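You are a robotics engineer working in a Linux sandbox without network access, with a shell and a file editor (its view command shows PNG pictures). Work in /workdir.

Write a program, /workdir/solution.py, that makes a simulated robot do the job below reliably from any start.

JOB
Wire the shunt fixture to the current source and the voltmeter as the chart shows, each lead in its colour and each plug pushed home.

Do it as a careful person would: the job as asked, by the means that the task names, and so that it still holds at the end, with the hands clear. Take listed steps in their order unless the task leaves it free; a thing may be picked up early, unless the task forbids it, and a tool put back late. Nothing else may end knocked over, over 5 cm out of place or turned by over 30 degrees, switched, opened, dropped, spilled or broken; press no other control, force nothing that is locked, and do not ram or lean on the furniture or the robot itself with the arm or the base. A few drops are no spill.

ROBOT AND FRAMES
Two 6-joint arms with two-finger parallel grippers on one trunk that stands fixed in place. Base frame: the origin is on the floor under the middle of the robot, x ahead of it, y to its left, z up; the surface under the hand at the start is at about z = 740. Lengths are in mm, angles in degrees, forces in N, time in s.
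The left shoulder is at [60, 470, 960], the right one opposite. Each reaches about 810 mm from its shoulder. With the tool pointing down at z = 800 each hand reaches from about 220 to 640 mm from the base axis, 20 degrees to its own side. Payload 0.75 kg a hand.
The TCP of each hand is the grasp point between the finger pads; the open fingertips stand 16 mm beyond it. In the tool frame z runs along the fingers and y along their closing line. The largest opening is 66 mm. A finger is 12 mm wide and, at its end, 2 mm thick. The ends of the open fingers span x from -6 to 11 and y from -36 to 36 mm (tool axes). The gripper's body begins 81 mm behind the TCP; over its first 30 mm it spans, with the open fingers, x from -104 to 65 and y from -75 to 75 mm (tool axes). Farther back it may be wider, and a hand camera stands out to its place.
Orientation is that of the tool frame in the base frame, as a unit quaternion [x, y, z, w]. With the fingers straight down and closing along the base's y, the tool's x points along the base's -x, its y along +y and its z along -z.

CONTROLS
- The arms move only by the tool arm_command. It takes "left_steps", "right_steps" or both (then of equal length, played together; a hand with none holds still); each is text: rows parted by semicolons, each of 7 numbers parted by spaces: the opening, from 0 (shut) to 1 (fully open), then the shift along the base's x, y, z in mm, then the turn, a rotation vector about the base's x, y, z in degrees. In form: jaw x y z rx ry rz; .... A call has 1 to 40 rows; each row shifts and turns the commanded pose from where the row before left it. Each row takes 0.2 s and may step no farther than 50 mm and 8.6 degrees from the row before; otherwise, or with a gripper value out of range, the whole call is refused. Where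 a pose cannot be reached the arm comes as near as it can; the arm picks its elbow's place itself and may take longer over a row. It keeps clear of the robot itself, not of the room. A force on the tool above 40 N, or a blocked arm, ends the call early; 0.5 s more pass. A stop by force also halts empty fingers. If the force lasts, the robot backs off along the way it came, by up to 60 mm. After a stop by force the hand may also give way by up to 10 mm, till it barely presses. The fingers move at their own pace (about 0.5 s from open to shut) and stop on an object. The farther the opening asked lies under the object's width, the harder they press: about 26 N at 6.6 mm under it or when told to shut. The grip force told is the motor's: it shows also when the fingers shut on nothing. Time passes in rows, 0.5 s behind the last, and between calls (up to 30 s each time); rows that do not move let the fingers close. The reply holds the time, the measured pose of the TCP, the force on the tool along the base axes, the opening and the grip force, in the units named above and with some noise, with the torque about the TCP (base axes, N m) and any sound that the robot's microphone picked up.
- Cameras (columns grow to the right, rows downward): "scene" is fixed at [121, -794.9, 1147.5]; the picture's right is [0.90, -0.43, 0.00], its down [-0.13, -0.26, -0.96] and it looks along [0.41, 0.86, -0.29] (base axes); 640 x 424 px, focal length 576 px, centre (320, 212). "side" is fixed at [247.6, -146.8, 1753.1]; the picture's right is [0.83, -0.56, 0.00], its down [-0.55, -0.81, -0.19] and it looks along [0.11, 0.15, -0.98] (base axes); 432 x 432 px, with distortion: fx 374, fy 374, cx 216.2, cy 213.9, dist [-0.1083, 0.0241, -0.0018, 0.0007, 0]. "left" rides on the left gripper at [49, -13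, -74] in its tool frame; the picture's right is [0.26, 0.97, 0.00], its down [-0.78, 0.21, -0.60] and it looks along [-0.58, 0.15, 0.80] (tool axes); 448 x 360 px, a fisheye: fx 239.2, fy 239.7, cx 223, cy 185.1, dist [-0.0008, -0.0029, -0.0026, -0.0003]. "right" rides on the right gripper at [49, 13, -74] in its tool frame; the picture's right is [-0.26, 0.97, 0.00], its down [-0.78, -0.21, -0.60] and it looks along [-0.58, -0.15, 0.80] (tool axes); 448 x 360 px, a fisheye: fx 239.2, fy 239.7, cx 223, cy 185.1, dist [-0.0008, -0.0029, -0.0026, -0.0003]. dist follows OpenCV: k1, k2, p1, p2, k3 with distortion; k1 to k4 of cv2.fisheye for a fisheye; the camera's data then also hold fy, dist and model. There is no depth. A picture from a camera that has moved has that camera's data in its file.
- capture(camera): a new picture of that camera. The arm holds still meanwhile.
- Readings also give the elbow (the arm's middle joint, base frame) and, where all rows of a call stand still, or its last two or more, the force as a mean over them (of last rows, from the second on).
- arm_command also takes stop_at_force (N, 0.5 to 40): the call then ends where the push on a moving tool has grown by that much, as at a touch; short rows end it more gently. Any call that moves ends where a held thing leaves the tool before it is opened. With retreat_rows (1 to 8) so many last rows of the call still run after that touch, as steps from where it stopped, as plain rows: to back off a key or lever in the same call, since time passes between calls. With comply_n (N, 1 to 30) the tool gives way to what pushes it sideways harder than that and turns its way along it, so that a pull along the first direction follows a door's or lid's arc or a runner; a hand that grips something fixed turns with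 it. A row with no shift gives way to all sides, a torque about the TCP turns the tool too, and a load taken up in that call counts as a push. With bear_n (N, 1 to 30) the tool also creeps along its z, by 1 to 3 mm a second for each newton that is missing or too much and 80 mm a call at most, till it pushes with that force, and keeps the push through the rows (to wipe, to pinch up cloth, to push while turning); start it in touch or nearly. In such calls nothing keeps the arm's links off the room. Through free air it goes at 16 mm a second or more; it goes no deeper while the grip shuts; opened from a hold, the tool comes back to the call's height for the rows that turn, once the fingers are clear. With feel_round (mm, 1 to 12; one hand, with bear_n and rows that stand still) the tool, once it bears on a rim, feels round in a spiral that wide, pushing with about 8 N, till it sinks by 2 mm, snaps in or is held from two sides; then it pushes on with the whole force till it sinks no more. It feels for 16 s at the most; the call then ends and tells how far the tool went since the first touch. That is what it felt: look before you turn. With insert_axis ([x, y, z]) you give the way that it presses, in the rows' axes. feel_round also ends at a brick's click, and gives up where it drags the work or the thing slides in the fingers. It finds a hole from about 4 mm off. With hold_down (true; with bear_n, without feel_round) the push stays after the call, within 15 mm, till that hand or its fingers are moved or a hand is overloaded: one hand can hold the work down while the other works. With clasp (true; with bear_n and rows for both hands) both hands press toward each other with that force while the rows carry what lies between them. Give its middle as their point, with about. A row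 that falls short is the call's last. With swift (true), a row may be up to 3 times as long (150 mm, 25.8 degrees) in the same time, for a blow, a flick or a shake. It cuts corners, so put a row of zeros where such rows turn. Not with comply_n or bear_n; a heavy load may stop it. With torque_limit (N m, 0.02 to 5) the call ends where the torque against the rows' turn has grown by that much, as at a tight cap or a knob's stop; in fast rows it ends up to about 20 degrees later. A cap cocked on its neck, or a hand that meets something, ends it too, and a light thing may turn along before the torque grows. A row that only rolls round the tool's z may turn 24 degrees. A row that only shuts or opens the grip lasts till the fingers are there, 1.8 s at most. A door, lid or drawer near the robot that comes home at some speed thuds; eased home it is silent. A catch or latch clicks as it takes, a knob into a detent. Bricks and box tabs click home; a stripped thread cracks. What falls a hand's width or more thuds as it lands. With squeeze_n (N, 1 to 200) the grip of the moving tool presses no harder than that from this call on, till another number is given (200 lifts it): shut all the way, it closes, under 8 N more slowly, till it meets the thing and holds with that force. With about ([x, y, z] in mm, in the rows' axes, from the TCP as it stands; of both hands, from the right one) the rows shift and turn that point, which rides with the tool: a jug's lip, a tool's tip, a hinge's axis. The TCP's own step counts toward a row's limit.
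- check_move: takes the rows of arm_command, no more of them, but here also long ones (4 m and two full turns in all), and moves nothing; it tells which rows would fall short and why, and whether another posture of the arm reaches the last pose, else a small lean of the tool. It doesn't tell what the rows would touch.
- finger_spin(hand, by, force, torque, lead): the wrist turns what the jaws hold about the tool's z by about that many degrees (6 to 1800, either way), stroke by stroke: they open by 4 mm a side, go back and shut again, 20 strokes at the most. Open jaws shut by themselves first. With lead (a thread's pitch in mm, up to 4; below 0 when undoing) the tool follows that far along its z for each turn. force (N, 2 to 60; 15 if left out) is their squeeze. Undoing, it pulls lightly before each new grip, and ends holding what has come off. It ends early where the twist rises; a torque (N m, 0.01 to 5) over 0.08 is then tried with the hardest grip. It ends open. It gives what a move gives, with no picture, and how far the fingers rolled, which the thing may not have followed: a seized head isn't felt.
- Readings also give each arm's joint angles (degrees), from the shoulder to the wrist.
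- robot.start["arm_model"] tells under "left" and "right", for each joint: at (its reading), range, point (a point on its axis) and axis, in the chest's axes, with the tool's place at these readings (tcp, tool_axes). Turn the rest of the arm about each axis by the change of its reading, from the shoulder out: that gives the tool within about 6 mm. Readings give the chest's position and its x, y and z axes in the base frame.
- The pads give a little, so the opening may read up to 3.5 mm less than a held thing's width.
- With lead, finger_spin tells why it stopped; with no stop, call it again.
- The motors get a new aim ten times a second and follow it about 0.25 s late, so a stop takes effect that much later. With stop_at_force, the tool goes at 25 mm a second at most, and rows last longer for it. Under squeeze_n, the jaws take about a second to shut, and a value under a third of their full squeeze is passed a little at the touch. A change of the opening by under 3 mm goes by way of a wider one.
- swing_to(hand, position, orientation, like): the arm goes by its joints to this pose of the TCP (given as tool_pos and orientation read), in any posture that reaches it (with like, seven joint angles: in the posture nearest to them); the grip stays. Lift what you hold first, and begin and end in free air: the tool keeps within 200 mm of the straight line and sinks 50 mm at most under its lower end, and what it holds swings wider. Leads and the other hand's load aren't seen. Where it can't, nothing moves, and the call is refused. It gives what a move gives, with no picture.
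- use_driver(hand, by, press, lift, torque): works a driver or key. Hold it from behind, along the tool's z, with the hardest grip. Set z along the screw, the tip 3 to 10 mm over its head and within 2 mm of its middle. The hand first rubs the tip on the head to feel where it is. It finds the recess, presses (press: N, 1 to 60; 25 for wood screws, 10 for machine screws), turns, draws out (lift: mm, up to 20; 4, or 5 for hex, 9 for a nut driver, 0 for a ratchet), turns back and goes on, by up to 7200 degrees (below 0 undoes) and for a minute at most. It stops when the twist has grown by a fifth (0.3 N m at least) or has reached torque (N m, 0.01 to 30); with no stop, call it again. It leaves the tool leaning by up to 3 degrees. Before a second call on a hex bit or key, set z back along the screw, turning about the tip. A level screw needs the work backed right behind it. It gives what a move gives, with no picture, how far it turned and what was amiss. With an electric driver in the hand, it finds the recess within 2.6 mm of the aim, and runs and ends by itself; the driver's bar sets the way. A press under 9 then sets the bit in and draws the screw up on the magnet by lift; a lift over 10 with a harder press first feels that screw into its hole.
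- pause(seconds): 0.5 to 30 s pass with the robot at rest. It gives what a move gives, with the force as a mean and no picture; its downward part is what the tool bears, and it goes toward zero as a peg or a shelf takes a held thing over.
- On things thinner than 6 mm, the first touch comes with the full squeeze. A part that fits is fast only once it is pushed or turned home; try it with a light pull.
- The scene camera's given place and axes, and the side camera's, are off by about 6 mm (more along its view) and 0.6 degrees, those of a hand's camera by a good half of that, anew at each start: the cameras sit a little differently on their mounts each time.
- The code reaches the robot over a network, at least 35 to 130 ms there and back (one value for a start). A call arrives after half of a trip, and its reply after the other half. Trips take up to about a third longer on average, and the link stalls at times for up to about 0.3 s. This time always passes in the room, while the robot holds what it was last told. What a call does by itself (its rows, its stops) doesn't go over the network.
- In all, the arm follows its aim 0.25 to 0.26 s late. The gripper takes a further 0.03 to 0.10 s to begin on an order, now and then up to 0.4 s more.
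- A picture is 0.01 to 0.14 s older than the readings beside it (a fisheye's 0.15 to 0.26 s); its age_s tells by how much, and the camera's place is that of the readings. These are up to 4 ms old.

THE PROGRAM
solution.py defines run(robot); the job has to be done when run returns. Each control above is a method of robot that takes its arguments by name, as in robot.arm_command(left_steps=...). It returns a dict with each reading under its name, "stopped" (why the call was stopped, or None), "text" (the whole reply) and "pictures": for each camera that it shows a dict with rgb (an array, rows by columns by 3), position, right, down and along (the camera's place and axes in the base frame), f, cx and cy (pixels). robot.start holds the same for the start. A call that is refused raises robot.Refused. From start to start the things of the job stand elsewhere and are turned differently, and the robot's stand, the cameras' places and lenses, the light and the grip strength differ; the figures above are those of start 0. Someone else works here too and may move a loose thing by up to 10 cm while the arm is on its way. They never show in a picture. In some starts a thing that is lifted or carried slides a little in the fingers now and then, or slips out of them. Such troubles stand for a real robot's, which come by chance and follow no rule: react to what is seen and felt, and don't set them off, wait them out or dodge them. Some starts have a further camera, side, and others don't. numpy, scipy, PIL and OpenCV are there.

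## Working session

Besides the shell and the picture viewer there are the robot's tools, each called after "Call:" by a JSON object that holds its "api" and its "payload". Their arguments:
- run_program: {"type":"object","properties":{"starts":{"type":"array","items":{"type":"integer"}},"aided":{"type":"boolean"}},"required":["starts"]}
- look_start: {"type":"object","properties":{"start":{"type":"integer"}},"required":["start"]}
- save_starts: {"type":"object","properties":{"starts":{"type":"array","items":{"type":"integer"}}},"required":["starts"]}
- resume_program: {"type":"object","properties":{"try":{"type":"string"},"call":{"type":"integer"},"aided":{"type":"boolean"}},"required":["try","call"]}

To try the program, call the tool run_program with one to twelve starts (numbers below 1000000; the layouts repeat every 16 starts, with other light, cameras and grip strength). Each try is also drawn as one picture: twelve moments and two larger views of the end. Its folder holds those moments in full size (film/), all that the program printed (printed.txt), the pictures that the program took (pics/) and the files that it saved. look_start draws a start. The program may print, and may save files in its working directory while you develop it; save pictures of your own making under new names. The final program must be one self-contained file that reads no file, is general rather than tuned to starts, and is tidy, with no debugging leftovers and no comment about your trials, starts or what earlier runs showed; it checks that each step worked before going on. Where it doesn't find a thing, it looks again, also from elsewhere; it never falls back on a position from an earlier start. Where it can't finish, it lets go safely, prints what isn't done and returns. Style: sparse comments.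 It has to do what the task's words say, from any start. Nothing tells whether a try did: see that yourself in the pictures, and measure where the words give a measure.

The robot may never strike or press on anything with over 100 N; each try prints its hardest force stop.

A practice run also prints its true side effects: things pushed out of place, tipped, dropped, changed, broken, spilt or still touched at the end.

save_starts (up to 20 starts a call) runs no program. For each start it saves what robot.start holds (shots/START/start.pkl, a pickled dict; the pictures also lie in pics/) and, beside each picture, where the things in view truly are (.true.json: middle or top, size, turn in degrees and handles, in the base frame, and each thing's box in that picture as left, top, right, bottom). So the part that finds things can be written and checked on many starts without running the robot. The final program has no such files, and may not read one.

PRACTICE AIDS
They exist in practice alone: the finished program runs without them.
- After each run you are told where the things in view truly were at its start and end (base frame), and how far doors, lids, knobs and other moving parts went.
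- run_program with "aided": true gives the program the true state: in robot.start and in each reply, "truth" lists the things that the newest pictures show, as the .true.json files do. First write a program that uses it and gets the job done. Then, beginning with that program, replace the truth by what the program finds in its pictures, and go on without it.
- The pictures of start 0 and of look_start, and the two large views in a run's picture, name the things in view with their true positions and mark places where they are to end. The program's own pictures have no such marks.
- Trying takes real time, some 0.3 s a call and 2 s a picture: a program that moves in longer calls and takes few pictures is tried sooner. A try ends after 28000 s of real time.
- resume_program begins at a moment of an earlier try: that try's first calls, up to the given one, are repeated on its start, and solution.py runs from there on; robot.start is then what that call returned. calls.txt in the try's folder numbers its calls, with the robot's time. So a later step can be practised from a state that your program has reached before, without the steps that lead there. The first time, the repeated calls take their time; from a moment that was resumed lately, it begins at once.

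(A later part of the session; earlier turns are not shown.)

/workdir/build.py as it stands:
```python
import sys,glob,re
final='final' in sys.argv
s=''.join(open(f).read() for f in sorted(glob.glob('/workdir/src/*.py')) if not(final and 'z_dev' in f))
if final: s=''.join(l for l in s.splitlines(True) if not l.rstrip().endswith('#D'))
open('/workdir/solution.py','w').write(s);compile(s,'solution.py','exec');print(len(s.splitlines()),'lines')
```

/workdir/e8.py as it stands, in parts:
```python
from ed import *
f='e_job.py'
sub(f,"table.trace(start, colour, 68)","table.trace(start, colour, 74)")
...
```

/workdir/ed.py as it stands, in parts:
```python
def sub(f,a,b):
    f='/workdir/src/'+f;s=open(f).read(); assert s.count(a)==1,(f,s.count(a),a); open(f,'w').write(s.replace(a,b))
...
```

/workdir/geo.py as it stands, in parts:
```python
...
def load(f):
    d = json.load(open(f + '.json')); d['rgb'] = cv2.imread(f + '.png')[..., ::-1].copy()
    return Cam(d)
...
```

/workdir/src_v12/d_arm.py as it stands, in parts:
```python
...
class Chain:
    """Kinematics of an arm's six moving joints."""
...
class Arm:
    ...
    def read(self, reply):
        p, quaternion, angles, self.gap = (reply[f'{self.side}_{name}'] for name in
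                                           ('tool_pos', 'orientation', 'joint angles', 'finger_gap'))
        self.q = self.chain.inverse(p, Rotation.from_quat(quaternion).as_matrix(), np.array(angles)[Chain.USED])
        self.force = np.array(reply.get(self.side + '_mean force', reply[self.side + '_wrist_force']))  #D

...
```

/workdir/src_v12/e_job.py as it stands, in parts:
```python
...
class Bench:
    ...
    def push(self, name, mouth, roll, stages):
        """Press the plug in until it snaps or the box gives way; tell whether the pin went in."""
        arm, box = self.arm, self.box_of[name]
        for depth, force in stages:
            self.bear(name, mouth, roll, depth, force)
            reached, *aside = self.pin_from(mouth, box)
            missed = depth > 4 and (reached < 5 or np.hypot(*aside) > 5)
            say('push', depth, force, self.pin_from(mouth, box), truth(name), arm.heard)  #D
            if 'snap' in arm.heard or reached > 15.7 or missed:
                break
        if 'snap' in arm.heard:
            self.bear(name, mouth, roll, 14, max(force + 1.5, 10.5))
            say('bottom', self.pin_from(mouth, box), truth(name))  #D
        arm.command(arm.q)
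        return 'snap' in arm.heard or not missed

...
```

View /workdir/runs/030_start5014/film.png

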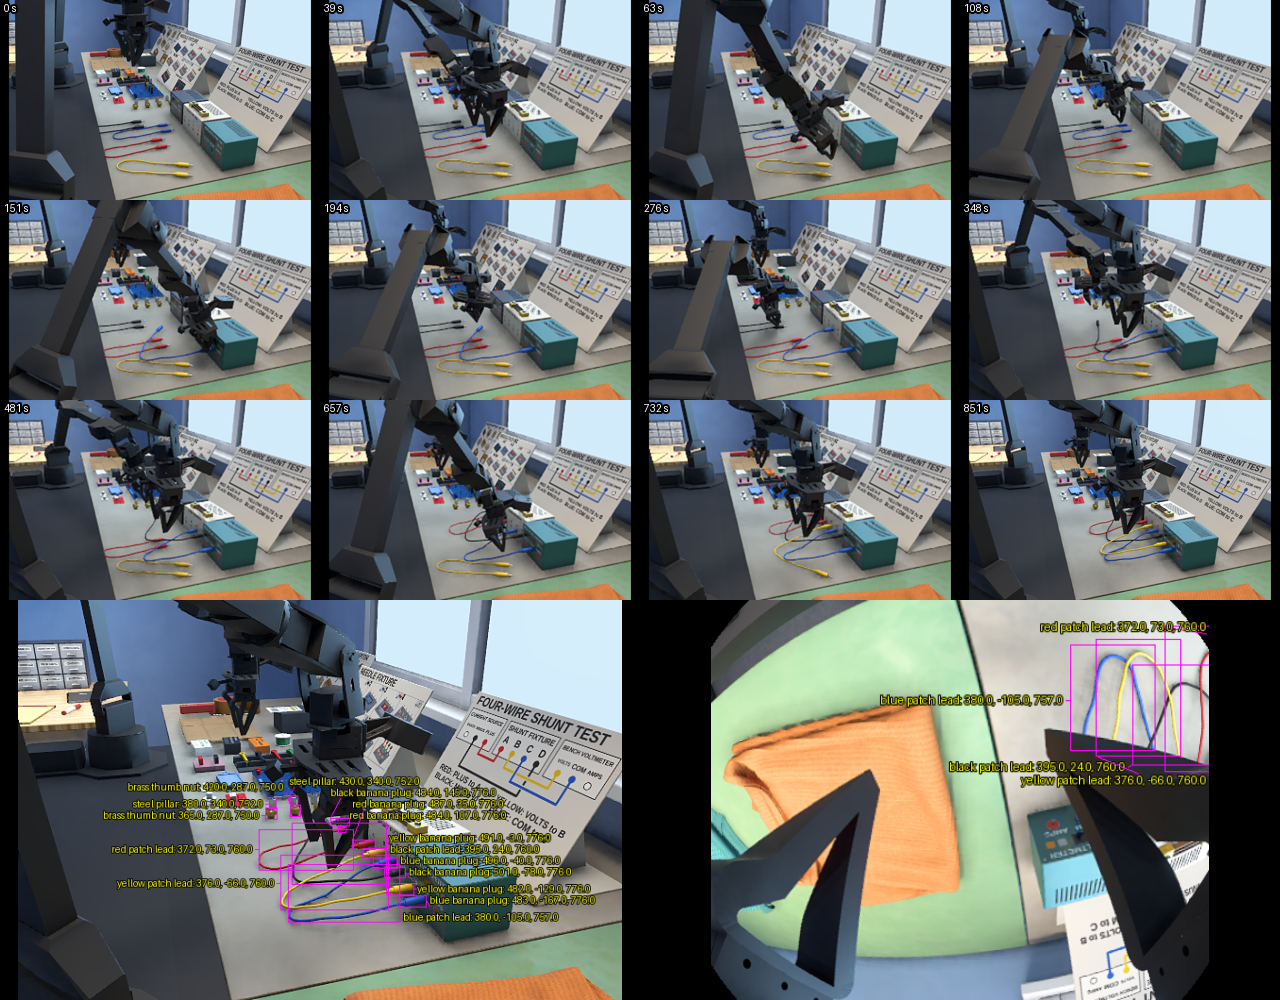

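View /workdir/v/a.png

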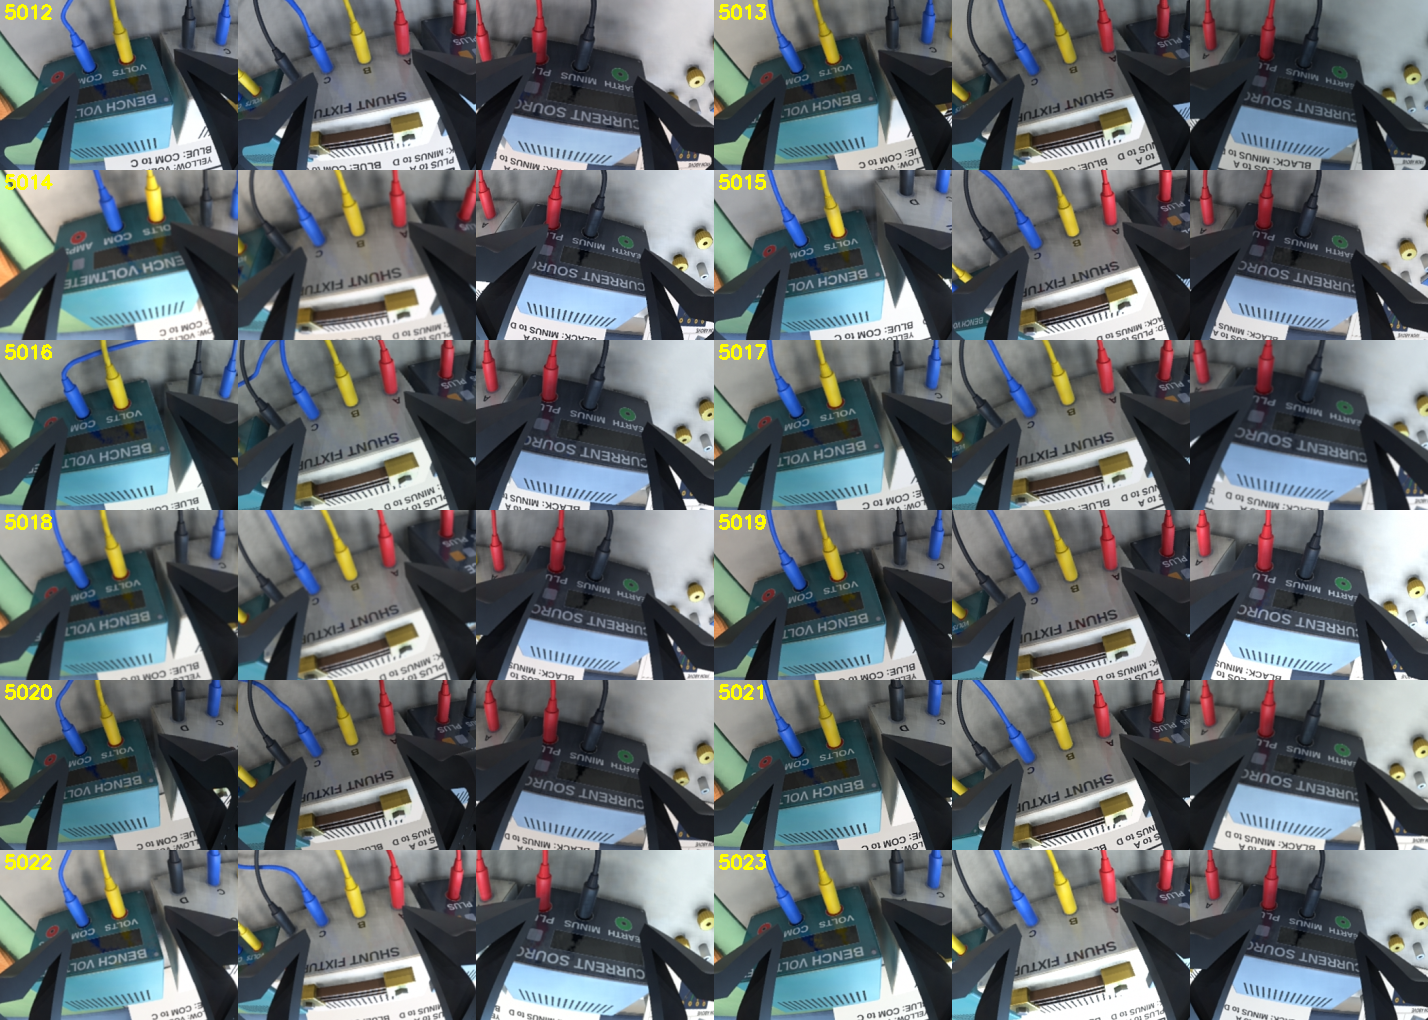

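```bash
cd /workdir && awk '$2>190 && $2<480 {printf "%s:%s%s ", $1, int($2), ($4=="capture"?"C":"")}' runs/030_start5014/calls.txt; ls runs/030_start5014/pics | grep png | tr '\n' ' ' | sed 's/.png//g'
```

```text
108:190C 109:192 110:193 111:195 112:197 113:198 114:200 115:201 116:203 117:204 118:206 119:207 120:209 121:210 122:211C 123:212 124:214 125:216 126:218 127:218C 128:220 129:220C 130:222 131:222C 132:223 133:223C 134:225 135:227 136:228 137:230 138:231 139:233 140:234 141:236 142:238 143:238C 144:241 145:242 146:242C 147:245 148:245C 149:249 150:250 151:253 152:253C 153:261 154:265 155:266 156:266C 157:269 158:271 159:272 160:274 161:275 162:277 163:278 164:280 165:281 166:283 167:284 168:286 169:288 170:288C 171:289 172:291 173:292 174:294 175:296 176:297 177:299 178:300 179:300C 180:302 181:302C 182:304 183:304C 184:306 185:306C 186:308 187:309 188:311 189:312 190:314 191:315 192:317 193:319 194:320 195:322 196:323 197:323C 198:327 199:329 200:329C 201:331 202:331C 203:334 204:336 205:338 206:338C 207:347 208:349 209:349C 210:351 211:353 212:354 213:356 214:357 215:359 216:360 217:362 218:363 219:365 220:366 221:368 222:368C 223:370 224:372 225:374 226:376 227:377 228:379 229:379C 230:381 231:381C 232:383 233:383C 234:385 235:385C 236:386 237:388 238:389 239:391 240:393 241:394 242:396 243:396C 244:398 245:398C 246:400 247:400C 248:402 249:402C 250:403 251:405 252:406 253:408 254:409 255:411 256:413 257:414 258:416 259:417 260:417C 261:420 262:420C 263:423 264:423C 265:427 266:428 267:430 268:430C 269:436 270:440 271:441 272:441C 273:444 274:445 275:447 276:448 277:450 278:451 279:453 280:454 281:456 282:457 283:459 284:460 285:462 286:463 287:465 288:467 289:468 290:470 291:471 292:473 293:476 294:477 295:477C 000_left 000_right 000_scene 000_side 006_left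 011_right 014_right 017_right 022_left 025_left 028_left 031_left 035_left 041_right 045_right 047_right 051_right 055_right 057_right 062_left 069_right 086_right 098_right 100_right 103_right 105_right 118_right 120_right 122_right 127_left 133_right 149_right 155_right 157_right 159_right 161_right 172_right 176_right 178_right 182_left 187_right 202_right 212_right 214_right 216_right 218_right 231_right 235_right 237_right 241_left 245_left 259_left 266_left 268_left 270_left 272_left 281_left 283_left 285_left 287_left 299_left 301_left 303_left 308_right 312_left 336_left 339_left 343_right 348_left 362_left 368_left 370_left 373_left 375_left 386_left 388_left 390_left 395_right 400_left 416_left 424_left 426_left 428_left 430_left 442_left 445_left 447_left 451_right 454_right 470_right 481_right 483_right 485_right 487_right 498_right 501_right 503_right 507_left 512_right 525_right 530_right 532_right 534_right 536_right 547_right 549_right 551_right 554_right 574_right 577_right 579_right 582_right 586_right 588_right 592_left 594_left 
```

```bash
cd /workdir && python3 -c "
import cv2,numpy as np
d='runs/030_start5014/pics/'
t=[cv2.putText(cv2.imread(d+n+'.png'),n,(4,18),0,.6,(0,255,255),2) for n in ('172_right','218_right','231_right','178_right','237_right','308_right')]
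cv2.imwrite('v/b.png',np.vstack([np.hstack(t[:3]),np.hstack(t[3:])]))"
cat > t72.py <<'E'
import glob,re,collections,numpy as np
S=collections.defaultdict(list)
for f in sorted(glob.glob('runs/0??_start*/out.txt')):
    run=f.split('/')[1]
    if int(run[:3])<16 or run[:3] in('027','028'): continue
    for l in open(f).read().splitlines():
        if m:=re.match(r'(\d+) (=====|RESEAT) (\w+)',l): name=m[3]
        if m:=re.match(r'(\d+) push (\S+) (\S+) \[(.*?)\] T \[(.*?)\] yaw (\S+) tilt (\S+) box \[(.*?)\]',l):
            F,h,T,b=float(m[3]),np.array(m[4].split(),float),np.array(m[5].split(),float),np.array(m[8].split(','),float)
        if m:=re.match(r'(\d+) bottom \[(.*?)\] T \[(.*?)\] yaw (\S+) tilt (\S+) box \[(.*?)\]',l):
            S[F].append((run[:3]+'/'+run[9:],name,T[0],float(m[3].split()[0]),round(float(m[2].split()[0])-h[0],1),*(np.array(m[6].split(','),float)-b)))
for F in sorted(S):
    a=np.array([x[2:] for x in S[F]]);print(F,len(a),a.mean(0).round(2),'min',a.min(0),'max',a.max(0))
for x in S[12.5]: print(*x)
E
python3 t72.py
```

```text
7.5 7 [-15.   -14.     1.46   0.     0.  ] min [-15.  -14.    0.9   0.    0. ] max [-15. -14.   2.   0.   0.]
9.5 215 [-14.32 -14.01   0.51   0.07   0.02] min [-16. -15.   0.   0.   0.] max [-13.1 -13.    2.5   2.    1. ]
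11.0 53 [-14.3  -13.96   0.71   0.15  -0.04] min [-16.  -15.   -0.1   0.   -1. ] max [-13.  -13.    4.3   2.    1. ]
12.5 13 [-14.44 -14.34   1.01   0.38  -0.08] min [-15. -15.   0.   0.  -1.] max [-14.  -14.    4.1   2.    1. ]
020/35 B -14.0 -14.0 0.1 0.0 0.0
020/87 B -14.0 -14.0 0.1 1.0 0.0
026/2004 A -15.0 -15.0 0.1 0.0 0.0
026/2007 D -14.0 -15.0 1.2 1.0 0.0
026/3003 D -15.0 -15.0 4.1 2.0 -1.0
026/3021 VOLTS -14.7 -14.4 1.2 0.0 1.0
026/3028 C -14.0 -14.0 0.1 0.0 0.0
026/3050 A -14.0 -14.0 0.2 0.0 0.0
026/3050 C -14.0 -14.0 0.0 0.0 0.0
026/3050 D -15.0 -14.0 2.7 0.0 -1.0
029/3 D -14.0 -15.0 2.2 1.0 0.0
029/4010 D -15.0 -14.0 0.2 0.0 0.0
029/8 MINUS -15.0 -14.0 0.9 0.0 0.0
```

View /workdir/v/b.png

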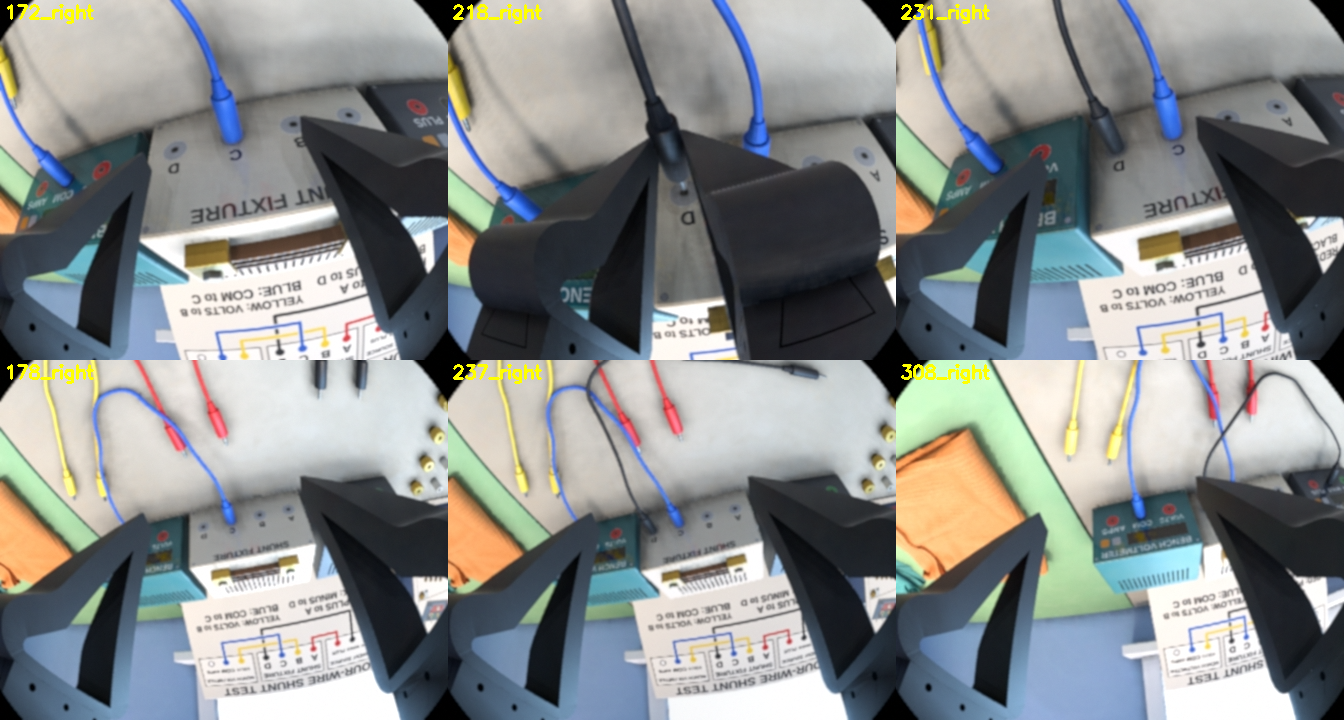

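```bash
cd /workdir && cat > t73.py <<'E'
import pickle,sys,numpy as np,solution as S
np.set_printoptions(precision=1,suppress=True,linewidth=200)
for run,a,b in (('026_start3042',754,761),('016_start8',643,648),('029_start4002',456,462)):
    L=pickle.load(open(f'runs/{run}/log.pkl','rb'));ch=S.Chain(L[0][2],'right')
    print(run,ch.range.tolist())
    for i in range(a,b):
        n,kw,o=L[i]
        rows=np.array([r.split() for r in kw['right_steps'].split(';')],float)
        print(i,round(o['t']-L[i-1][2]['t'],1),len(rows),rows.sum(0)[1:],o['right_tool_pos'],o['right_joint angles'],o['right_wrist_force'],[l[:150] for l in o['text'].split('\n') if not l.startswith(('left','right','chest','t:'))][:2])
E
python3 t73.py
```

```text
026_start3042 [[-175.0, 175.0], [-104.0, 70.0], [2.0, 178.0], [-175.0, 175.0], [-105.0, 126.0], [-175.0, 175.0]]
754 1.7 5 [ 20.4 -14.3   3.7   0.   -1.3  -1.6] [471.5, -133.2, 784.6] [42.4, 42.7, 0.0, 79.5, -10.9, 49.6, 57.5] [-18.2, -8.6, 3.1] []
755 1.6 5 [ 6.8 -4.2  1.4  0.1 -0.4 -0.4] [473.4, -132.3, 784.9] [42.3, 42.9, 0.0, 79.1, -11.0, 49.5, 57.4] [-16.8, -4.9, 2.6] []
756 1.6 5 [ 3.6 -3.   1.1  0.  -0.3 -0.3] [475.5, -131.8, 785.2] [42.2, 43.0, 0.0, 78.8, -10.9, 49.5, 56.7] [-13.8, -2.3, 0.4] []
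757 1.7 5 [ 3.6 -3.   1.1  0.  -0.3 -0.3] [476.3, -131.4, 785.4] [42.2, 43.1, 0.0, 78.7, -10.9, 49.2, 56.7] [-11.9, 1.9, -0.2] []
758 1.6 5 [ 3.5 -3.1  1.1  0.  -0.3 -0.3] [477.4, -131.6, 785.5] [42.2, 43.1, 0.0, 78.6, -11.1, 49.2, 56.8] [-13.0, 1.4, -2.4] []
759 1.7 5 [ 4.7 -4.1  1.5  0.  -0.4 -0.4] [486.9, -141.1, 786.5] [40.8, 43.2, 0.0, 78.4, -11.5, 49.1, 56.5] [-14.7, -2.4, -4.6] []
760 1.8 6 [-27.3  26.3  -4.    0.2   1.7   3.1] [486.4, -141.3, 786.5] [40.9, 43.0, 0.0, 78.7, -11.6, 48.9, 56.8] [3.2, 1.8, -2.0] []
016_start8 [[-175.0, 175.0], [-104.0, 70.0], [2.0, 178.0], [-175.0, 175.0], [-105.0, 126.0], [-175.0, 175.0]]
643 1.6 5 [ 4.  -3.9  0.9 -0.  -0.3 -0.4] [475.9, -118.8, 783.3] [44.4, 45.7, 0.0, 74.2, -14.6, 53.1, 66.4] [-17.0, -1.6, -0.5] []
644 1.7 5 [ 3.9 -3.9  0.9 -0.  -0.3 -0.4] [478.2, -118.9, 784.1] [44.3, 45.8, 0.0, 73.8, -14.8, 53.2, 66.5] [-16.0, -1.5, -1.8] []
645 1.6 5 [ 3.9 -4.   0.9 -0.  -0.3 -0.4] [482.6, -120.2, 784.4] [43.9, 45.9, 0.0, 73.8, -14.8, 52.6, 66.2] [-13.6, 3.3, -1.8] []
646 1.7 5 [ 5.1 -5.3  1.3 -0.  -0.3 -0.5] [482.7, -120.2, 784.3] [43.9, 45.9, 0.0, 73.7, -14.8, 52.6, 66.2] [-16.3, 0.7, -1.9] []
647 1.8 6 [-41.6  42.2  -4.6   0.5   1.7   5.1] [482.3, -120.7, 783.7] [43.9, 45.8, 0.0, 74.1, -15.2, 52.3, 66.6] [9.7, 9.2, -3.4] []
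029_start4002 [[-175.0, 175.0], [-104.0, 70.0], [2.0, 178.0], [-175.0, 175.0], [-105.0, 126.0], [-175.0, 175.0]]Traceback (most recent call last):
  File "/workdir/t73.py", line 8, in <module>
    rows=np.array([r.split() for r in kw['right_steps'].split(';')],float)
                                      ~~^^^^^^^^^^^^^^^
KeyError: 'right_steps'
```

```bash
cd /workdir && cat > /tmp/e.py <<'E'
from ed import *
f='e_job.py'
sub(f,"max(force + 1.5, 10.5))","np.clip(force + 1.5, 10.5, 12.5))")
E
PYTHONPATH=. python3 /tmp/e.py && python3 build.py final && python3 unused.py; awk 'length>120' solution.py | wc -l; diff solution.py solution_final_030.py; cp solution.py solution_final_031.py; rm -rf src_v13; cp -r src src_v13
```

```text
1584 lines
unused def run
undefined set()
0
1428c1428
<             self.bear(name, mouth, roll, 14, np.clip(force + 1.5, 10.5, 12.5))
---
>             self.bear(name, mouth, roll, 14, max(force + 1.5, 10.5))
```

Call:
{"api": "run_program", "payload": {"starts": [5024,5025,5026,5027,5028,5029,5030,5031,5032,5034,5036,5038], "aided": false}}

```text
start 5024: the program ran to its end; ended at 827 s after 522 calls; force stops 0; side effects: none; picture: runs/031_start5024/film.png
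truly, at the start (base frame, mm): red patch lead middle [325.0, -21.0, 747.0]; red banana plug middle [426.0, -59.0, 747.0], turned 75.0 degrees; red banana plug middle [423.0, -87.0, 746.0], turned 54.0 degrees; black patch lead middle [329.0, 148.0, 743.0]; black banana plug middle [446.0, 165.0, 746.0], turned -94.0 degrees; black banana plug middle [443.0, 117.0, 746.0], turned -94.0 degrees; yellow patch lead middle [295.0, -201.0, 743.0]; yellow banana plug middle [412.0, -185.0, 746.0], turned -94.0 degrees; yellow banana plug middle [408.0, -233.0, 746.0], turned -94.0 degrees; blue patch lead middle [332.0, 6.0, 744.0]; blue banana plug middle [448.0, 34.0, 746.0], turned -88.0 degrees; blue banana plug middle [447.0, -14.0, 746.0], turned -91.0 degrees; brass thumb nut middle [365.0, 287.0, 750.0], turned -90.0 degrees; brass thumb nut middle [420.0, 287.0, 750.0], turned -90.0 degrees; current source middle [554.0, 153.0, 787.0], turned -86.0 degrees; bench voltmeter middle [554.0, -170.0, 787.0], turned -89.0 degrees
truly, at the end (base frame, mm): red patch lead middle [380.0, 53.0, 758.0]; red banana plug middle [488.0, 110.0, 776.0], turned -86.0 degrees; red banana plug middle [485.0, 47.0, 776.0], turned -90.0 degrees; black patch lead middle [389.0, 48.0, 758.0]; black banana plug middle [485.0, 148.0, 776.0], turned -86.0 degrees; black banana plug middle [484.0, -67.0, 776.0], turned -90.0 degrees; yellow patch lead middle [375.0, -58.0, 763.0]; yellow banana plug middle [485.0, 9.0, 776.0], turned -90.0 degrees; yellow banana plug middle [486.0, -131.0, 776.0], turned -90.0 degrees; blue patch lead middle [386.0, -66.0, 761.0]; blue banana plug middle [484.0, -29.0, 776.0], turned -91.0 degrees; blue banana plug middle [486.0, -168.0, 776.0],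 turned -91.0 degrees; brass thumb nut middle [365.0, 287.0, 750.0], turned -90.0 degrees; steel pillar middle [380.0, 340.0, 752.0], turned -90.0 degrees; brass thumb nut middle [420.0, 287.0, 750.0], turned -90.0 degrees; steel pillar middle [430.0, 340.0, 752.0], turned -90.0 degrees
All eight plugs are home.

start 5025: the program ran to its end; ended at 880 s after 550 calls; force stops 0; side effects: none; picture: runs/031_start5025/film.png
truly, at the start (base frame, mm): red patch lead middle [313.0, -40.0, 745.0]; red banana plug middle [430.0, -49.0, 746.0], turned -107.0 degrees; red banana plug middle [418.0, -94.0, 746.0], turned -105.0 degrees; black patch lead middle [294.0, 112.0, 743.0]; black banana plug middle [379.0, 194.0, 746.0], turned -58.0 degrees; black banana plug middle [404.0, 154.0, 746.0], turned -58.0 degrees; yellow patch lead middle [230.0, -181.0, 743.0]; yellow banana plug middle [332.0, -123.0, 746.0], turned -72.0 degrees; yellow banana plug middle [347.0, -168.0, 746.0], turned -72.0 degrees; blue patch lead middle [292.0, 2.0, 743.0]; blue banana plug middle [399.0, 58.0, 746.0], turned -68.0 degrees; blue banana plug middle [394.0, 41.0, 746.0], turned -59.0 degrees; brass thumb nut middle [365.0, 287.0, 750.0], turned -90.0 degrees; current source middle [548.0, 155.0, 787.0], turned -82.0 degrees; brass thumb nut middle [420.0, 287.0, 750.0], turned -90.0 degrees; brass thumb nut middle [475.0, 287.0, 750.0], turned -90.0 degrees
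truly, at the end (base frame, mm): red patch lead middle [371.0, 73.0, 759.0]; red banana plug middle [486.0, 107.0, 776.0], turned -82.0 degrees; red banana plug middle [484.0, 45.0, 776.0], turned -89.0 degrees; black patch lead middle [381.0, 31.0, 760.0]; black banana plug middle [480.0, 144.0, 776.0], turned -81.0 degrees; black banana plug middle [486.0, -68.0, 776.0], turned -90.0 degrees; yellow patch lead middle [374.0, -58.0, 758.0]; yellow banana plug middle [485.0, 7.0, 776.0], turned -89.0 degrees; yellow banana plug middle [484.0, -127.0, 776.0], turned -90.0 degrees; blue patch lead middle [374.0, -98.0, 760.0]; blue banana plug middle [486.0, -31.0, 776.0], turned -89.0 degrees; blue banana plug middle [484.0, -164.0, 776.0], turned -91.0 degrees; brass thumb nut middle [365.0, 287.0, 750.0], turned -90.0 degrees; steel pillar middle [380.0, 340.0, 752.0], turned -90.0 degrees; brass thumb nut middle [420.0, 287.0, 750.0], turned -90.0 degrees; red test board middle [310.0, 410.0, 748.0], turned -94.0 degrees
All eight plugs are home.

start 5026: the program ran to its end; ended at 926 s after 558 calls; force stops 0; side effects: none; picture: runs/031_start5026/film.png
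truly, at the start (base frame, mm): red patch lead middle [286.0, -66.0, 743.0]; red banana plug middle [403.0, -57.0, 746.0], turned -97.0 degrees; red banana plug middle [397.0, -104.0, 746.0], turned -97.0 degrees; black patch lead middle [318.0, 150.0, 743.0]; black banana plug middle [422.0, 210.0, 746.0], turned -67.0 degrees; black banana plug middle [432.0, 165.0, 746.0], turned -70.0 degrees; yellow patch lead middle [269.0, -153.0, 743.0]; yellow banana plug middle [385.0, -170.0, 746.0], turned -110.0 degrees; yellow banana plug middle [368.0, -215.0, 746.0], turned -110.0 degrees; blue patch lead middle [300.0, 63.0, 745.0]; blue banana plug middle [421.0, 71.0, 746.0], turned 97.0 degrees; blue banana plug middle [403.0, 43.0, 747.0], turned 70.0 degrees; bench voltmeter middle [543.0, -168.0, 787.0], turned -93.0 degrees; brass thumb nut middle [365.0, 287.0, 750.0], turned -90.0 degrees; shunt fixture middle [553.0, -10.0, 797.0], turned -90.0 degrees; brass thumb nut middle [420.0, 287.0, 750.0], turned -90.0 degrees
truly, at the end (base frame, mm): red patch lead middle [391.0, 39.0, 754.0]; red banana plug middle [484.0, 107.0, 776.0], turned -90.0 degrees; red banana plug middle [486.0, 49.0, 776.0], turned -91.0 degrees; black patch lead middle [383.0, 40.0, 759.0]; black banana plug middle [484.0, 145.0, 776.0], turned -90.0 degrees; black banana plug middle [484.0, -65.0, 776.0], turned -92.0 degrees; yellow patch lead middle [371.0, -51.0, 759.0]; yellow banana plug middle [486.0, 11.0, 776.0], turned -91.0 degrees; yellow banana plug middle [476.0, -127.0, 776.0], turned -93.0 degrees; blue patch lead middle [448.0, -40.0, 768.0]; blue banana plug middle [485.0, -27.0, 776.0], turned 89.0 degrees; blue banana plug middle [474.0, -164.0, 776.0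], turned 86.0 degrees; brass thumb nut middle [365.0, 287.0, 750.0], turned -90.0 degrees; steel pillar middle [380.0, 340.0, 752.0], turned -90.0 degrees; brass thumb nut middle [420.0, 287.0, 750.0], turned -90.0 degrees; steel pillar middle [430.0, 340.0, 752.0], turned -90.0 degrees
All eight plugs are home.

start 5027: the program ran to its end; ended at 811 s after 525 calls; force stops 0; side effects: none; picture: runs/031_start5027/film.png
truly, at the start (base frame, mm): red patch lead middle [294.0, -80.0, 743.0]; red banana plug middle [402.0, -34.0, 746.0], turned -79.0 degrees; red banana plug middle [412.0, -81.0, 746.0], turned -79.0 degrees; black patch lead middle [284.0, 187.0, 743.0]; black banana plug middle [401.0, 181.0, 746.0], turned -105.0 degrees; black banana plug middle [389.0, 134.0, 746.0], turned -105.0 degrees; yellow patch lead middle [328.0, -200.0, 743.0]; yellow banana plug middle [445.0, -184.0, 746.0], turned -94.0 degrees; yellow banana plug middle [441.0, -232.0, 746.0], turned -94.0 degrees; blue patch lead middle [290.0, 80.0, 743.0]; blue banana plug middle [406.0, 60.0, 746.0], turned -112.0 degrees; blue banana plug middle [388.0, 15.0, 746.0], turned -112.0 degrees; brass thumb nut middle [365.0, 287.0, 750.0], turned -90.0 degrees; brass thumb nut middle [420.0, 287.0, 750.0], turned -90.0 degrees; current source middle [552.0, 152.0, 787.0], turned -90.0 degrees; steel pillar middle [380.0, 340.0, 752.0], turned -90.0 degrees
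truly, at the end (base frame, mm): red patch lead middle [370.0, 81.0, 759.0]; red banana plug middle [483.0, 114.0, 776.0], turned -90.0 degrees; red banana plug middle [484.0, 47.0, 776.0], turned -90.0 degrees; black patch lead middle [385.0, 40.0, 759.0]; black banana plug middle [483.0, 152.0, 776.0], turned -90.0 degrees; black banana plug middle [484.0, -67.0, 776.0], turned -90.0 degrees; yellow patch lead middle [374.0, -58.0, 758.0]; yellow banana plug middle [484.0, 9.0, 776.0], turned -90.0 degrees; yellow banana plug middle [484.0, -127.0, 776.0], turned -90.0 degrees; blue patch lead middle [374.0, -93.0, 759.0]; blue banana plug middle [484.0, -29.0, 776.0], turned -90.0 degrees; blue banana plug middle [484.0, -165.0, 776.0], turned -90.0 degrees; brass thumb nut middle [365.0, 287.0, 750.0], turned -90.0 degrees; steel pillar middle [380.0, 340.0, 752.0], turned -90.0 degrees; brass thumb nut middle [420.0, 287.0, 750.0], turned -90.0 degrees; steel pillar middle [430.0, 340.0, 752.0], turned -90.0 degrees
All eight plugs are home.

start 5028: the program ran to its end; ended at 949 s after 571 calls; force stops 0; side effects: none; picture: runs/031_start5028/film.png
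truly, at the start (base frame, mm): red patch lead middle [332.0, -68.0, 744.0]; red banana plug middle [448.0, -90.0, 746.0], turned -115.0 degrees; red banana plug middle [430.0, -131.0, 746.0], turned -113.0 degrees; black patch lead middle [314.0, 103.0, 743.0]; black banana plug middle [429.0, 126.0, 746.0], turned -91.0 degrees; black banana plug middle [428.0, 78.0, 746.0], turned -91.0 degrees; yellow patch lead middle [287.0, -204.0, 743.0]; yellow banana plug middle [404.0, -214.0, 746.0], turned -107.0 degrees; yellow banana plug middle [391.0, -260.0, 746.0], turned -107.0 degrees; blue patch lead middle [281.0, -70.0, 743.0]; blue banana plug middle [369.0, 8.0, 747.0], turned -62.0 degrees; blue banana plug middle [397.0, -38.0, 746.0], turned -64.0 degrees; brass thumb nut middle [365.0, 237.0, 750.0], turned -90.0 degrees; current source middle [540.0, 97.0, 787.0], turned -88.0 degrees; brass thumb nut middle [420.0, 237.0, 750.0], turned -90.0 degrees; brass thumb nut middle [475.0, 237.0, 750.0], turned -90.0 degrees
truly, at the end (base frame, mm): red patch lead middle [393.0, -32.0, 764.0]; red banana plug middle [473.0, 57.0, 776.0], turned -87.0 degrees; red banana plug middle [486.0, -7.0, 776.0], turned -88.0 degrees; black patch lead middle [381.0, -25.0, 762.0]; black banana plug middle [471.0, 95.0, 776.0], turned -88.0 degrees; black banana plug middle [490.0, -121.0, 776.0], turned -89.0 degrees; yellow patch lead middle [376.0, -108.0, 756.0]; yellow banana plug middle [488.0, -45.0, 776.0], turned -88.0 degrees; yellow banana plug middle [484.0, -177.0, 776.0], turned -90.0 degrees; blue patch lead middle [400.0, -123.0, 768.0]; blue banana plug middle [484.0, -215.0, 776.0], turned -90.0 degrees; blue banana plug middle [489.0, -83.0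, 776.0], turned -88.0 degrees; brass thumb nut middle [365.0, 237.0, 750.0], turned -90.0 degrees; steel pillar middle [380.0, 290.0, 752.0], turned -90.0 degrees; red test board middle [310.0, 360.0, 748.0], turned -94.0 degrees; brass thumb nut middle [420.0, 237.0, 750.0], turned -90.0 degrees
All eight plugs are home.

start 5029: the program ran to its end; ended at 841 s after 506 calls; force stops 0; side effects: none; picture: runs/031_start5029/film.png
truly, at the start (base frame, mm): red patch lead middle [273.0, -87.0, 743.0]; red banana plug middle [375.0, -29.0, 746.0], turned -72.0 degrees; red banana plug middle [390.0, -74.0, 746.0], turned -72.0 degrees; black patch lead middle [316.0, 132.0, 743.0]; black banana plug middle [428.0, 169.0, 746.0], turned -83.0 degrees; black banana plug middle [433.0, 121.0, 746.0], turned -83.0 degrees; yellow patch lead middle [278.0, -164.0, 743.0]; yellow banana plug middle [391.0, -132.0, 746.0], turned -86.0 degrees; yellow banana plug middle [394.0, -180.0, 746.0], turned -86.0 degrees; blue patch lead middle [331.0, 21.0, 743.0]; blue banana plug middle [439.0, 70.0, 746.0], turned -78.0 degrees; blue banana plug middle [449.0, 23.0, 746.0], turned -78.0 degrees; brass thumb nut middle [365.0, 287.0, 750.0], turned -90.0 degrees; brass thumb nut middle [420.0, 287.0, 750.0], turned -90.0 degrees; current source middle [548.0, 148.0, 787.0], turned -88.0 degrees; steel pillar middle [380.0, 340.0, 752.0], turned -90.0 degrees
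truly, at the end (base frame, mm): red patch lead middle [377.0, 47.0, 758.0]; red banana plug middle [480.0, 107.0, 776.0], turned -88.0 degrees; red banana plug middle [484.0, 47.0, 776.0], turned -90.0 degrees; black patch lead middle [384.0, 45.0, 758.0]; black banana plug middle [479.0, 145.0, 776.0], turned -87.0 degrees; black banana plug middle [484.0, -67.0, 776.0], turned -90.0 degrees; yellow patch lead middle [373.0, -55.0, 762.0]; yellow banana plug middle [484.0, 9.0, 776.0], turned -90.0 degrees; yellow banana plug middle [484.0, -127.0, 776.0], turned -90.0 degrees; blue patch lead middle [383.0, -67.0, 760.0]; blue banana plug middle [484.0, -29.0, 776.0], turned -90.0 degrees; blue banana plug middle [484.0, -164.0, 776.0], turned -91.0 degrees; brass thumb nut middle [365.0, 287.0, 750.0], turned -90.0 degrees; steel pillar middle [380.0, 340.0, 752.0], turned -90.0 degrees; brass thumb nut middle [420.0, 287.0, 750.0], turned -90.0 degrees; steel pillar middle [430.0, 340.0, 752.0], turned -90.0 degrees
All eight plugs are home.

start 5030: the program ran to its end; ended at 790 s after 500 calls; force stops 0; side effects: none; picture: runs/031_start5030/film.png
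truly, at the start (base frame, mm): red patch lead middle [261.0, -40.0, 743.0]; red banana plug middle [375.0, -11.0, 746.0], turned -88.0 degrees; red banana plug middle [377.0, -59.0, 746.0], turned -88.0 degrees; black patch lead middle [225.0, 128.0, 742.0]; black banana plug middle [341.0, 146.0, 746.0], turned -93.0 degrees; black banana plug middle [339.0, 99.0, 746.0], turned -93.0 degrees; yellow patch lead middle [291.0, -146.0, 743.0]; yellow banana plug middle [405.0, -175.0, 746.0], turned -116.0 degrees; yellow banana plug middle [384.0, -218.0, 746.0], turned -116.0 degrees; blue patch lead middle [313.0, 65.0, 743.0]; blue banana plug middle [429.0, 90.0, 746.0], turned -91.0 degrees; blue banana plug middle [428.0, 42.0, 746.0], turned -91.0 degrees; brass thumb nut middle [365.0, 287.0, 750.0], turned -90.0 degrees; current source middle [553.0, 145.0, 787.0], turned -90.0 degrees; brass thumb nut middle [420.0, 287.0, 750.0], turned -90.0 degrees; brass thumb nut middle [475.0, 287.0, 750.0], turned -90.0 degrees
truly, at the end (base frame, mm): red patch lead middle [371.0, 83.0, 758.0]; red banana plug middle [484.0, 107.0, 776.0], turned -90.0 degrees; red banana plug middle [485.0, 48.0, 776.0], turned -90.0 degrees; black patch lead middle [383.0, 35.0, 761.0]; black banana plug middle [484.0, 145.0, 776.0], turned -89.0 degrees; black banana plug middle [484.0, -66.0, 776.0], turned -91.0 degrees; yellow patch lead middle [374.0, -63.0, 760.0]; yellow banana plug middle [485.0, 10.0, 776.0], turned -90.0 degrees; yellow banana plug middle [485.0, -126.0, 776.0], turned -91.0 degrees; blue patch lead middle [376.0, -85.0, 759.0]; blue banana plug middle [484.0, -28.0, 776.0], turned -90.0 degrees; blue banana plug middle [484.0, -164.0, 776.0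], turned -91.0 degrees; brass thumb nut middle [365.0, 287.0, 750.0], turned -90.0 degrees; steel pillar middle [380.0, 340.0, 752.0], turned -90.0 degrees; brass thumb nut middle [420.0, 287.0, 750.0], turned -90.0 degrees; steel pillar middle [430.0, 340.0, 752.0], turned -90.0 degrees
Trying again: something lies in the way of the fingers
All eight plugs are home.

start 5031: the program ran to its end; ended at 941 s after 560 calls; force stops 0; side effects: none; picture: runs/031_start5031/film.png
truly, at the start (base frame, mm): red patch lead middle [324.0, -110.0, 743.0]; red banana plug middle [434.0, -69.0, 746.0], turned -81.0 degrees; red banana plug middle [442.0, -116.0, 746.0], turned -81.0 degrees; black patch lead middle [270.0, 154.0, 743.0]; black banana plug middle [377.0, 202.0, 746.0], turned -78.0 degrees; black banana plug middle [387.0, 155.0, 746.0], turned -78.0 degrees; yellow patch lead middle [363.0, -211.0, 743.0]; yellow banana plug middle [467.0, -156.0, 746.0], turned -74.0 degrees; yellow banana plug middle [480.0, -202.0, 746.0], turned -74.0 degrees; blue patch lead middle [302.0, 42.0, 743.0]; blue banana plug middle [419.0, 30.0, 746.0], turned -108.0 degrees; blue banana plug middle [404.0, -16.0, 746.0], turned -108.0 degrees; shunt fixture middle [553.0, -10.0, 797.0], turned -90.0 degrees; bench voltmeter middle [585.0, -170.0, 787.0], turned -89.0 degrees; brass thumb nut middle [365.0, 287.0, 750.0], turned -90.0 degrees; current source middle [537.0, 150.0, 787.0], turned -87.0 degrees
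truly, at the end (base frame, mm): red patch lead middle [367.0, 62.0, 757.0]; red banana plug middle [470.0, 108.0, 776.0], turned -87.0 degrees; red banana plug middle [488.0, 43.0, 776.0], turned -88.0 degrees; black patch lead middle [379.0, 30.0, 762.0]; black banana plug middle [468.0, 146.0, 776.0], turned -87.0 degrees; black banana plug middle [491.0, -70.0, 776.0], turned -89.0 degrees; yellow patch lead middle [396.0, -83.0, 758.0]; yellow banana plug middle [490.0, 5.0, 776.0], turned -88.0 degrees; yellow banana plug middle [516.0, -133.0, 776.0], turned -89.0 degrees; blue patch lead middle [395.0, -99.0, 759.0]; blue banana plug middle [491.0, -33.0, 776.0], turned -88.0 degrees; blue banana plug middle [516.0, -171.0, 776.0], turned -90.0 degrees; brass thumb nut middle [365.0, 287.0, 750.0], turned -90.0 degrees; steel pillar middle [380.0, 340.0, 752.0], turned -90.0 degrees; brass thumb nut middle [420.0, 287.0, 750.0], turned -90.0 degrees; red test board middle [310.0, 410.0, 748.0], turned -94.0 degrees
All eight plugs are home.

start 5032: the program ran to its end; ended at 793 s after 506 calls; force stops 0; side effects: none; picture: runs/031_start5032/film.png
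truly, at the start (base frame, mm): red patch lead middle [298.0, -66.0, 743.0]; red banana plug middle [410.0, -30.0, 746.0], turned -83.0 degrees; red banana plug middle [416.0, -77.0, 746.0], turned -84.0 degrees; black patch lead middle [294.0, 213.0, 743.0]; black banana plug middle [410.0, 172.0, 746.0], turned -114.0 degrees; black banana plug middle [377.0, 142.0, 746.0], turned -118.0 degrees; yellow patch lead middle [303.0, -143.0, 743.0]; yellow banana plug middle [421.0, -148.0, 746.0], turned -106.0 degrees; yellow banana plug middle [407.0, -194.0, 746.0], turned -106.0 degrees; blue patch lead middle [328.0, 95.0, 743.0]; blue banana plug middle [443.0, 76.0, 746.0], turned -110.0 degrees; blue banana plug middle [428.0, 30.0, 746.0], turned -113.0 degrees; current source middle [553.0, 145.0, 787.0], turned -90.0 degrees; brass thumb nut middle [365.0, 287.0, 750.0], turned -90.0 degrees; brass thumb nut middle [420.0, 287.0, 750.0], turned -90.0 degrees; shunt fixture middle [553.0, -10.0, 797.0], turned -90.0 degrees
truly, at the end (base frame, mm): red patch lead middle [373.0, 62.0, 756.0]; red banana plug middle [484.0, 107.0, 776.0], turned -90.0 degrees; red banana plug middle [484.0, 47.0, 776.0], turned -90.0 degrees; black patch lead middle [383.0, 37.0, 761.0]; black banana plug middle [484.0, 145.0, 776.0], turned -90.0 degrees; black banana plug middle [484.0, -67.0, 776.0], turned -90.0 degrees; yellow patch lead middle [371.0, -60.0, 760.0]; yellow banana plug middle [484.0, 9.0, 776.0], turned -90.0 degrees; yellow banana plug middle [477.0, -136.0, 776.0], turned -87.0 degrees; blue patch lead middle [400.0, -54.0, 762.0]; blue banana plug middle [484.0, -29.0, 776.0], turned -90.0 degrees; blue banana plug middle [478.0, -173.0, 776.0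], turned -88.0 degrees; brass thumb nut middle [365.0, 287.0, 750.0], turned -90.0 degrees; steel pillar middle [380.0, 340.0, 752.0], turned -90.0 degrees; brass thumb nut middle [420.0, 287.0, 750.0], turned -90.0 degrees; steel pillar middle [430.0, 340.0, 752.0], turned -90.0 degrees
All eight plugs are home.

start 5034: the program ran to its end; ended at 867 s after 535 calls; force stops 0; side effects: none; picture: runs/031_start5034/film.png
truly, at the start (base frame, mm): red patch lead middle [315.0, -49.0, 743.0]; red banana plug middle [431.0, -22.0, 746.0], turned -82.0 degrees; red banana plug middle [430.0, -69.0, 746.0], turned -93.0 degrees; black patch lead middle [289.0, 221.0, 743.0]; black banana plug middle [396.0, 172.0, 746.0], turned -126.0 degrees; black banana plug middle [368.0, 133.0, 746.0], turned -126.0 degrees; yellow patch lead middle [315.0, -125.0, 744.0]; yellow banana plug middle [428.0, -162.0, 746.0], turned -114.0 degrees; yellow banana plug middle [403.0, -199.0, 746.0], turned -118.0 degrees; blue patch lead middle [279.0, 2.0, 744.0]; blue banana plug middle [380.0, 64.0, 746.0], turned -69.0 degrees; blue banana plug middle [395.0, 19.0, 746.0], turned -74.0 degrees; current source middle [534.0, 150.0, 787.0], turned -88.0 degrees; brass thumb nut middle [365.0, 287.0, 750.0], turned -90.0 degrees; brass thumb nut middle [420.0, 287.0, 750.0], turned -90.0 degrees; shunt fixture middle [553.0, -10.0, 797.0], turned -90.0 degrees
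truly, at the end (base frame, mm): red patch lead middle [363.0, 69.0, 757.0]; red banana plug middle [467.0, 110.0, 776.0], turned -88.0 degrees; red banana plug middle [484.0, 47.0, 776.0], turned -90.0 degrees; black patch lead middle [375.0, 33.0, 760.0]; black banana plug middle [465.0, 148.0, 776.0], turned -88.0 degrees; black banana plug middle [484.0, -67.0, 776.0], turned -90.0 degrees; yellow patch lead middle [374.0, -58.0, 758.0]; yellow banana plug middle [484.0, 9.0, 776.0], turned -90.0 degrees; yellow banana plug middle [484.0, -127.0, 776.0], turned -90.0 degrees; blue patch lead middle [373.0, -96.0, 760.0]; blue banana plug middle [484.0, -29.0, 776.0], turned -90.0 degrees; blue banana plug middle [484.0, -165.0, 776.0], turned -90.0 degrees; brass thumb nut middle [365.0, 287.0, 750.0], turned -90.0 degrees; steel pillar middle [380.0, 340.0, 752.0], turned -90.0 degrees; brass thumb nut middle [420.0, 287.0, 750.0], turned -90.0 degrees; steel pillar middle [430.0, 340.0, 752.0], turned -90.0 degrees
Trying again: the fingers did not close on the lead alone
All eight plugs are home.

start 5036: the program ran to its end; ended at 782 s after 494 calls; force stops 0; side effects: none; picture: runs/031_start5036/film.png
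truly, at the start (base frame, mm): red patch lead middle [292.0, -50.0, 743.0]; red banana plug middle [409.0, -48.0, 746.0], turned -101.0 degrees; red banana plug middle [400.0, -95.0, 746.0], turned -101.0 degrees; black patch lead middle [315.0, 126.0, 743.0]; black banana plug middle [408.0, 200.0, 746.0], turned -63.0 degrees; black banana plug middle [428.0, 156.0, 746.0], turned -64.0 degrees; yellow patch lead middle [249.0, -176.0, 743.0]; yellow banana plug middle [363.0, -147.0, 746.0], turned -88.0 degrees; yellow banana plug middle [365.0, -195.0, 746.0], turned -88.0 degrees; blue patch lead middle [314.0, 3.0, 746.0]; blue banana plug middle [416.0, 52.0, 746.0], turned 120.0 degrees; blue banana plug middle [425.0, 26.0, 747.0], turned 99.0 degrees; brass thumb nut middle [365.0, 287.0, 750.0], turned -90.0 degrees; current source middle [553.0, 145.0, 787.0], turned -90.0 degrees; brass thumb nut middle [420.0, 287.0, 750.0], turned -90.0 degrees; shunt fixture middle [553.0, -10.0, 797.0], turned -90.0 degrees
truly, at the end (base frame, mm): red patch lead middle [371.0, 76.0, 789.0]; red banana plug middle [484.0, 107.0, 776.0], turned -90.0 degrees; red banana plug middle [484.0, 47.0, 776.0], turned -90.0 degrees; black patch lead middle [383.0, 38.0, 759.0]; black banana plug middle [484.0, 145.0, 776.0], turned -90.0 degrees; black banana plug middle [484.0, -67.0, 776.0], turned -91.0 degrees; yellow patch lead middle [381.0, -64.0, 760.0]; yellow banana plug middle [484.0, 9.0, 776.0], turned -90.0 degrees; yellow banana plug middle [498.0, -132.0, 776.0], turned -89.0 degrees; blue patch lead middle [396.0, -109.0, 760.0]; blue banana plug middle [484.0, -29.0, 776.0], turned 90.0 degrees; blue banana plug middle [498.0, -170.0, 776.0],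 turned 90.0 degrees; brass thumb nut middle [365.0, 287.0, 750.0], turned -90.0 degrees; steel pillar middle [380.0, 340.0, 752.0], turned -90.0 degrees; brass thumb nut middle [420.0, 287.0, 750.0], turned -90.0 degrees; red test board middle [310.0, 410.0, 748.0], turned -94.0 degrees
All eight plugs are home.

start 5038: the program ran to its end; ended at 833 s after 513 calls; force stops 0; side effects: none; picture: runs/031_start5038/film.png
truly, at the start (base frame, mm): red patch lead middle [285.0, -148.0, 743.0]; red banana plug middle [388.0, -92.0, 746.0], turned -73.0 degrees; red banana plug middle [402.0, -138.0, 746.0], turned -73.0 degrees; black patch lead middle [266.0, 88.0, 743.0]; black banana plug middle [370.0, 143.0, 746.0], turned -74.0 degrees; black banana plug middle [383.0, 96.0, 746.0], turned -74.0 degrees; yellow patch lead middle [283.0, -225.0, 743.0]; yellow banana plug middle [398.0, -203.0, 746.0], turned -91.0 degrees; yellow banana plug middle [397.0, -251.0, 746.0], turned -91.0 degrees; blue patch lead middle [328.0, 8.0, 743.0]; blue banana plug middle [446.0, 15.0, 746.0], turned -99.0 degrees; blue banana plug middle [439.0, -33.0, 746.0], turned -99.0 degrees; current source middle [553.0, 95.0, 787.0], turned -90.0 degrees; brass thumb nut middle [365.0, 237.0, 750.0], turned -90.0 degrees; brass thumb nut middle [420.0, 237.0, 750.0], turned -90.0 degrees; shunt fixture middle [553.0, -60.0, 797.0], turned -90.0 degrees
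truly, at the end (base frame, mm): red patch lead middle [400.0, -27.0, 758.0]; red banana plug middle [484.0, 57.0, 776.0], turned -89.0 degrees; red banana plug middle [485.0, -5.0, 776.0], turned -89.0 degrees; black patch lead middle [384.0, -15.0, 763.0]; black banana plug middle [484.0, 95.0, 776.0], turned -90.0 degrees; black banana plug middle [487.0, -118.0, 776.0], turned -90.0 degrees; yellow patch lead middle [378.0, -107.0, 760.0]; yellow banana plug middle [486.0, -43.0, 776.0], turned -89.0 degrees; yellow banana plug middle [493.0, -175.0, 776.0], turned -95.0 degrees; blue patch lead middle [409.0, -137.0, 760.0]; blue banana plug middle [486.0, -81.0, 776.0], turned -88.0 degrees; blue banana plug middle [490.0, -213.0, 776.0], turned -95.0 degrees; brass thumb nut middle [365.0, 237.0, 750.0], turned -90.0 degrees; steel pillar middle [380.0, 290.0, 752.0], turned -90.0 degrees; red test board middle [310.0, 360.0, 748.0], turned -94.0 degrees; brass thumb nut middle [420.0, 237.0, 750.0], turned -90.0 degrees
All eight plugs are home.
```

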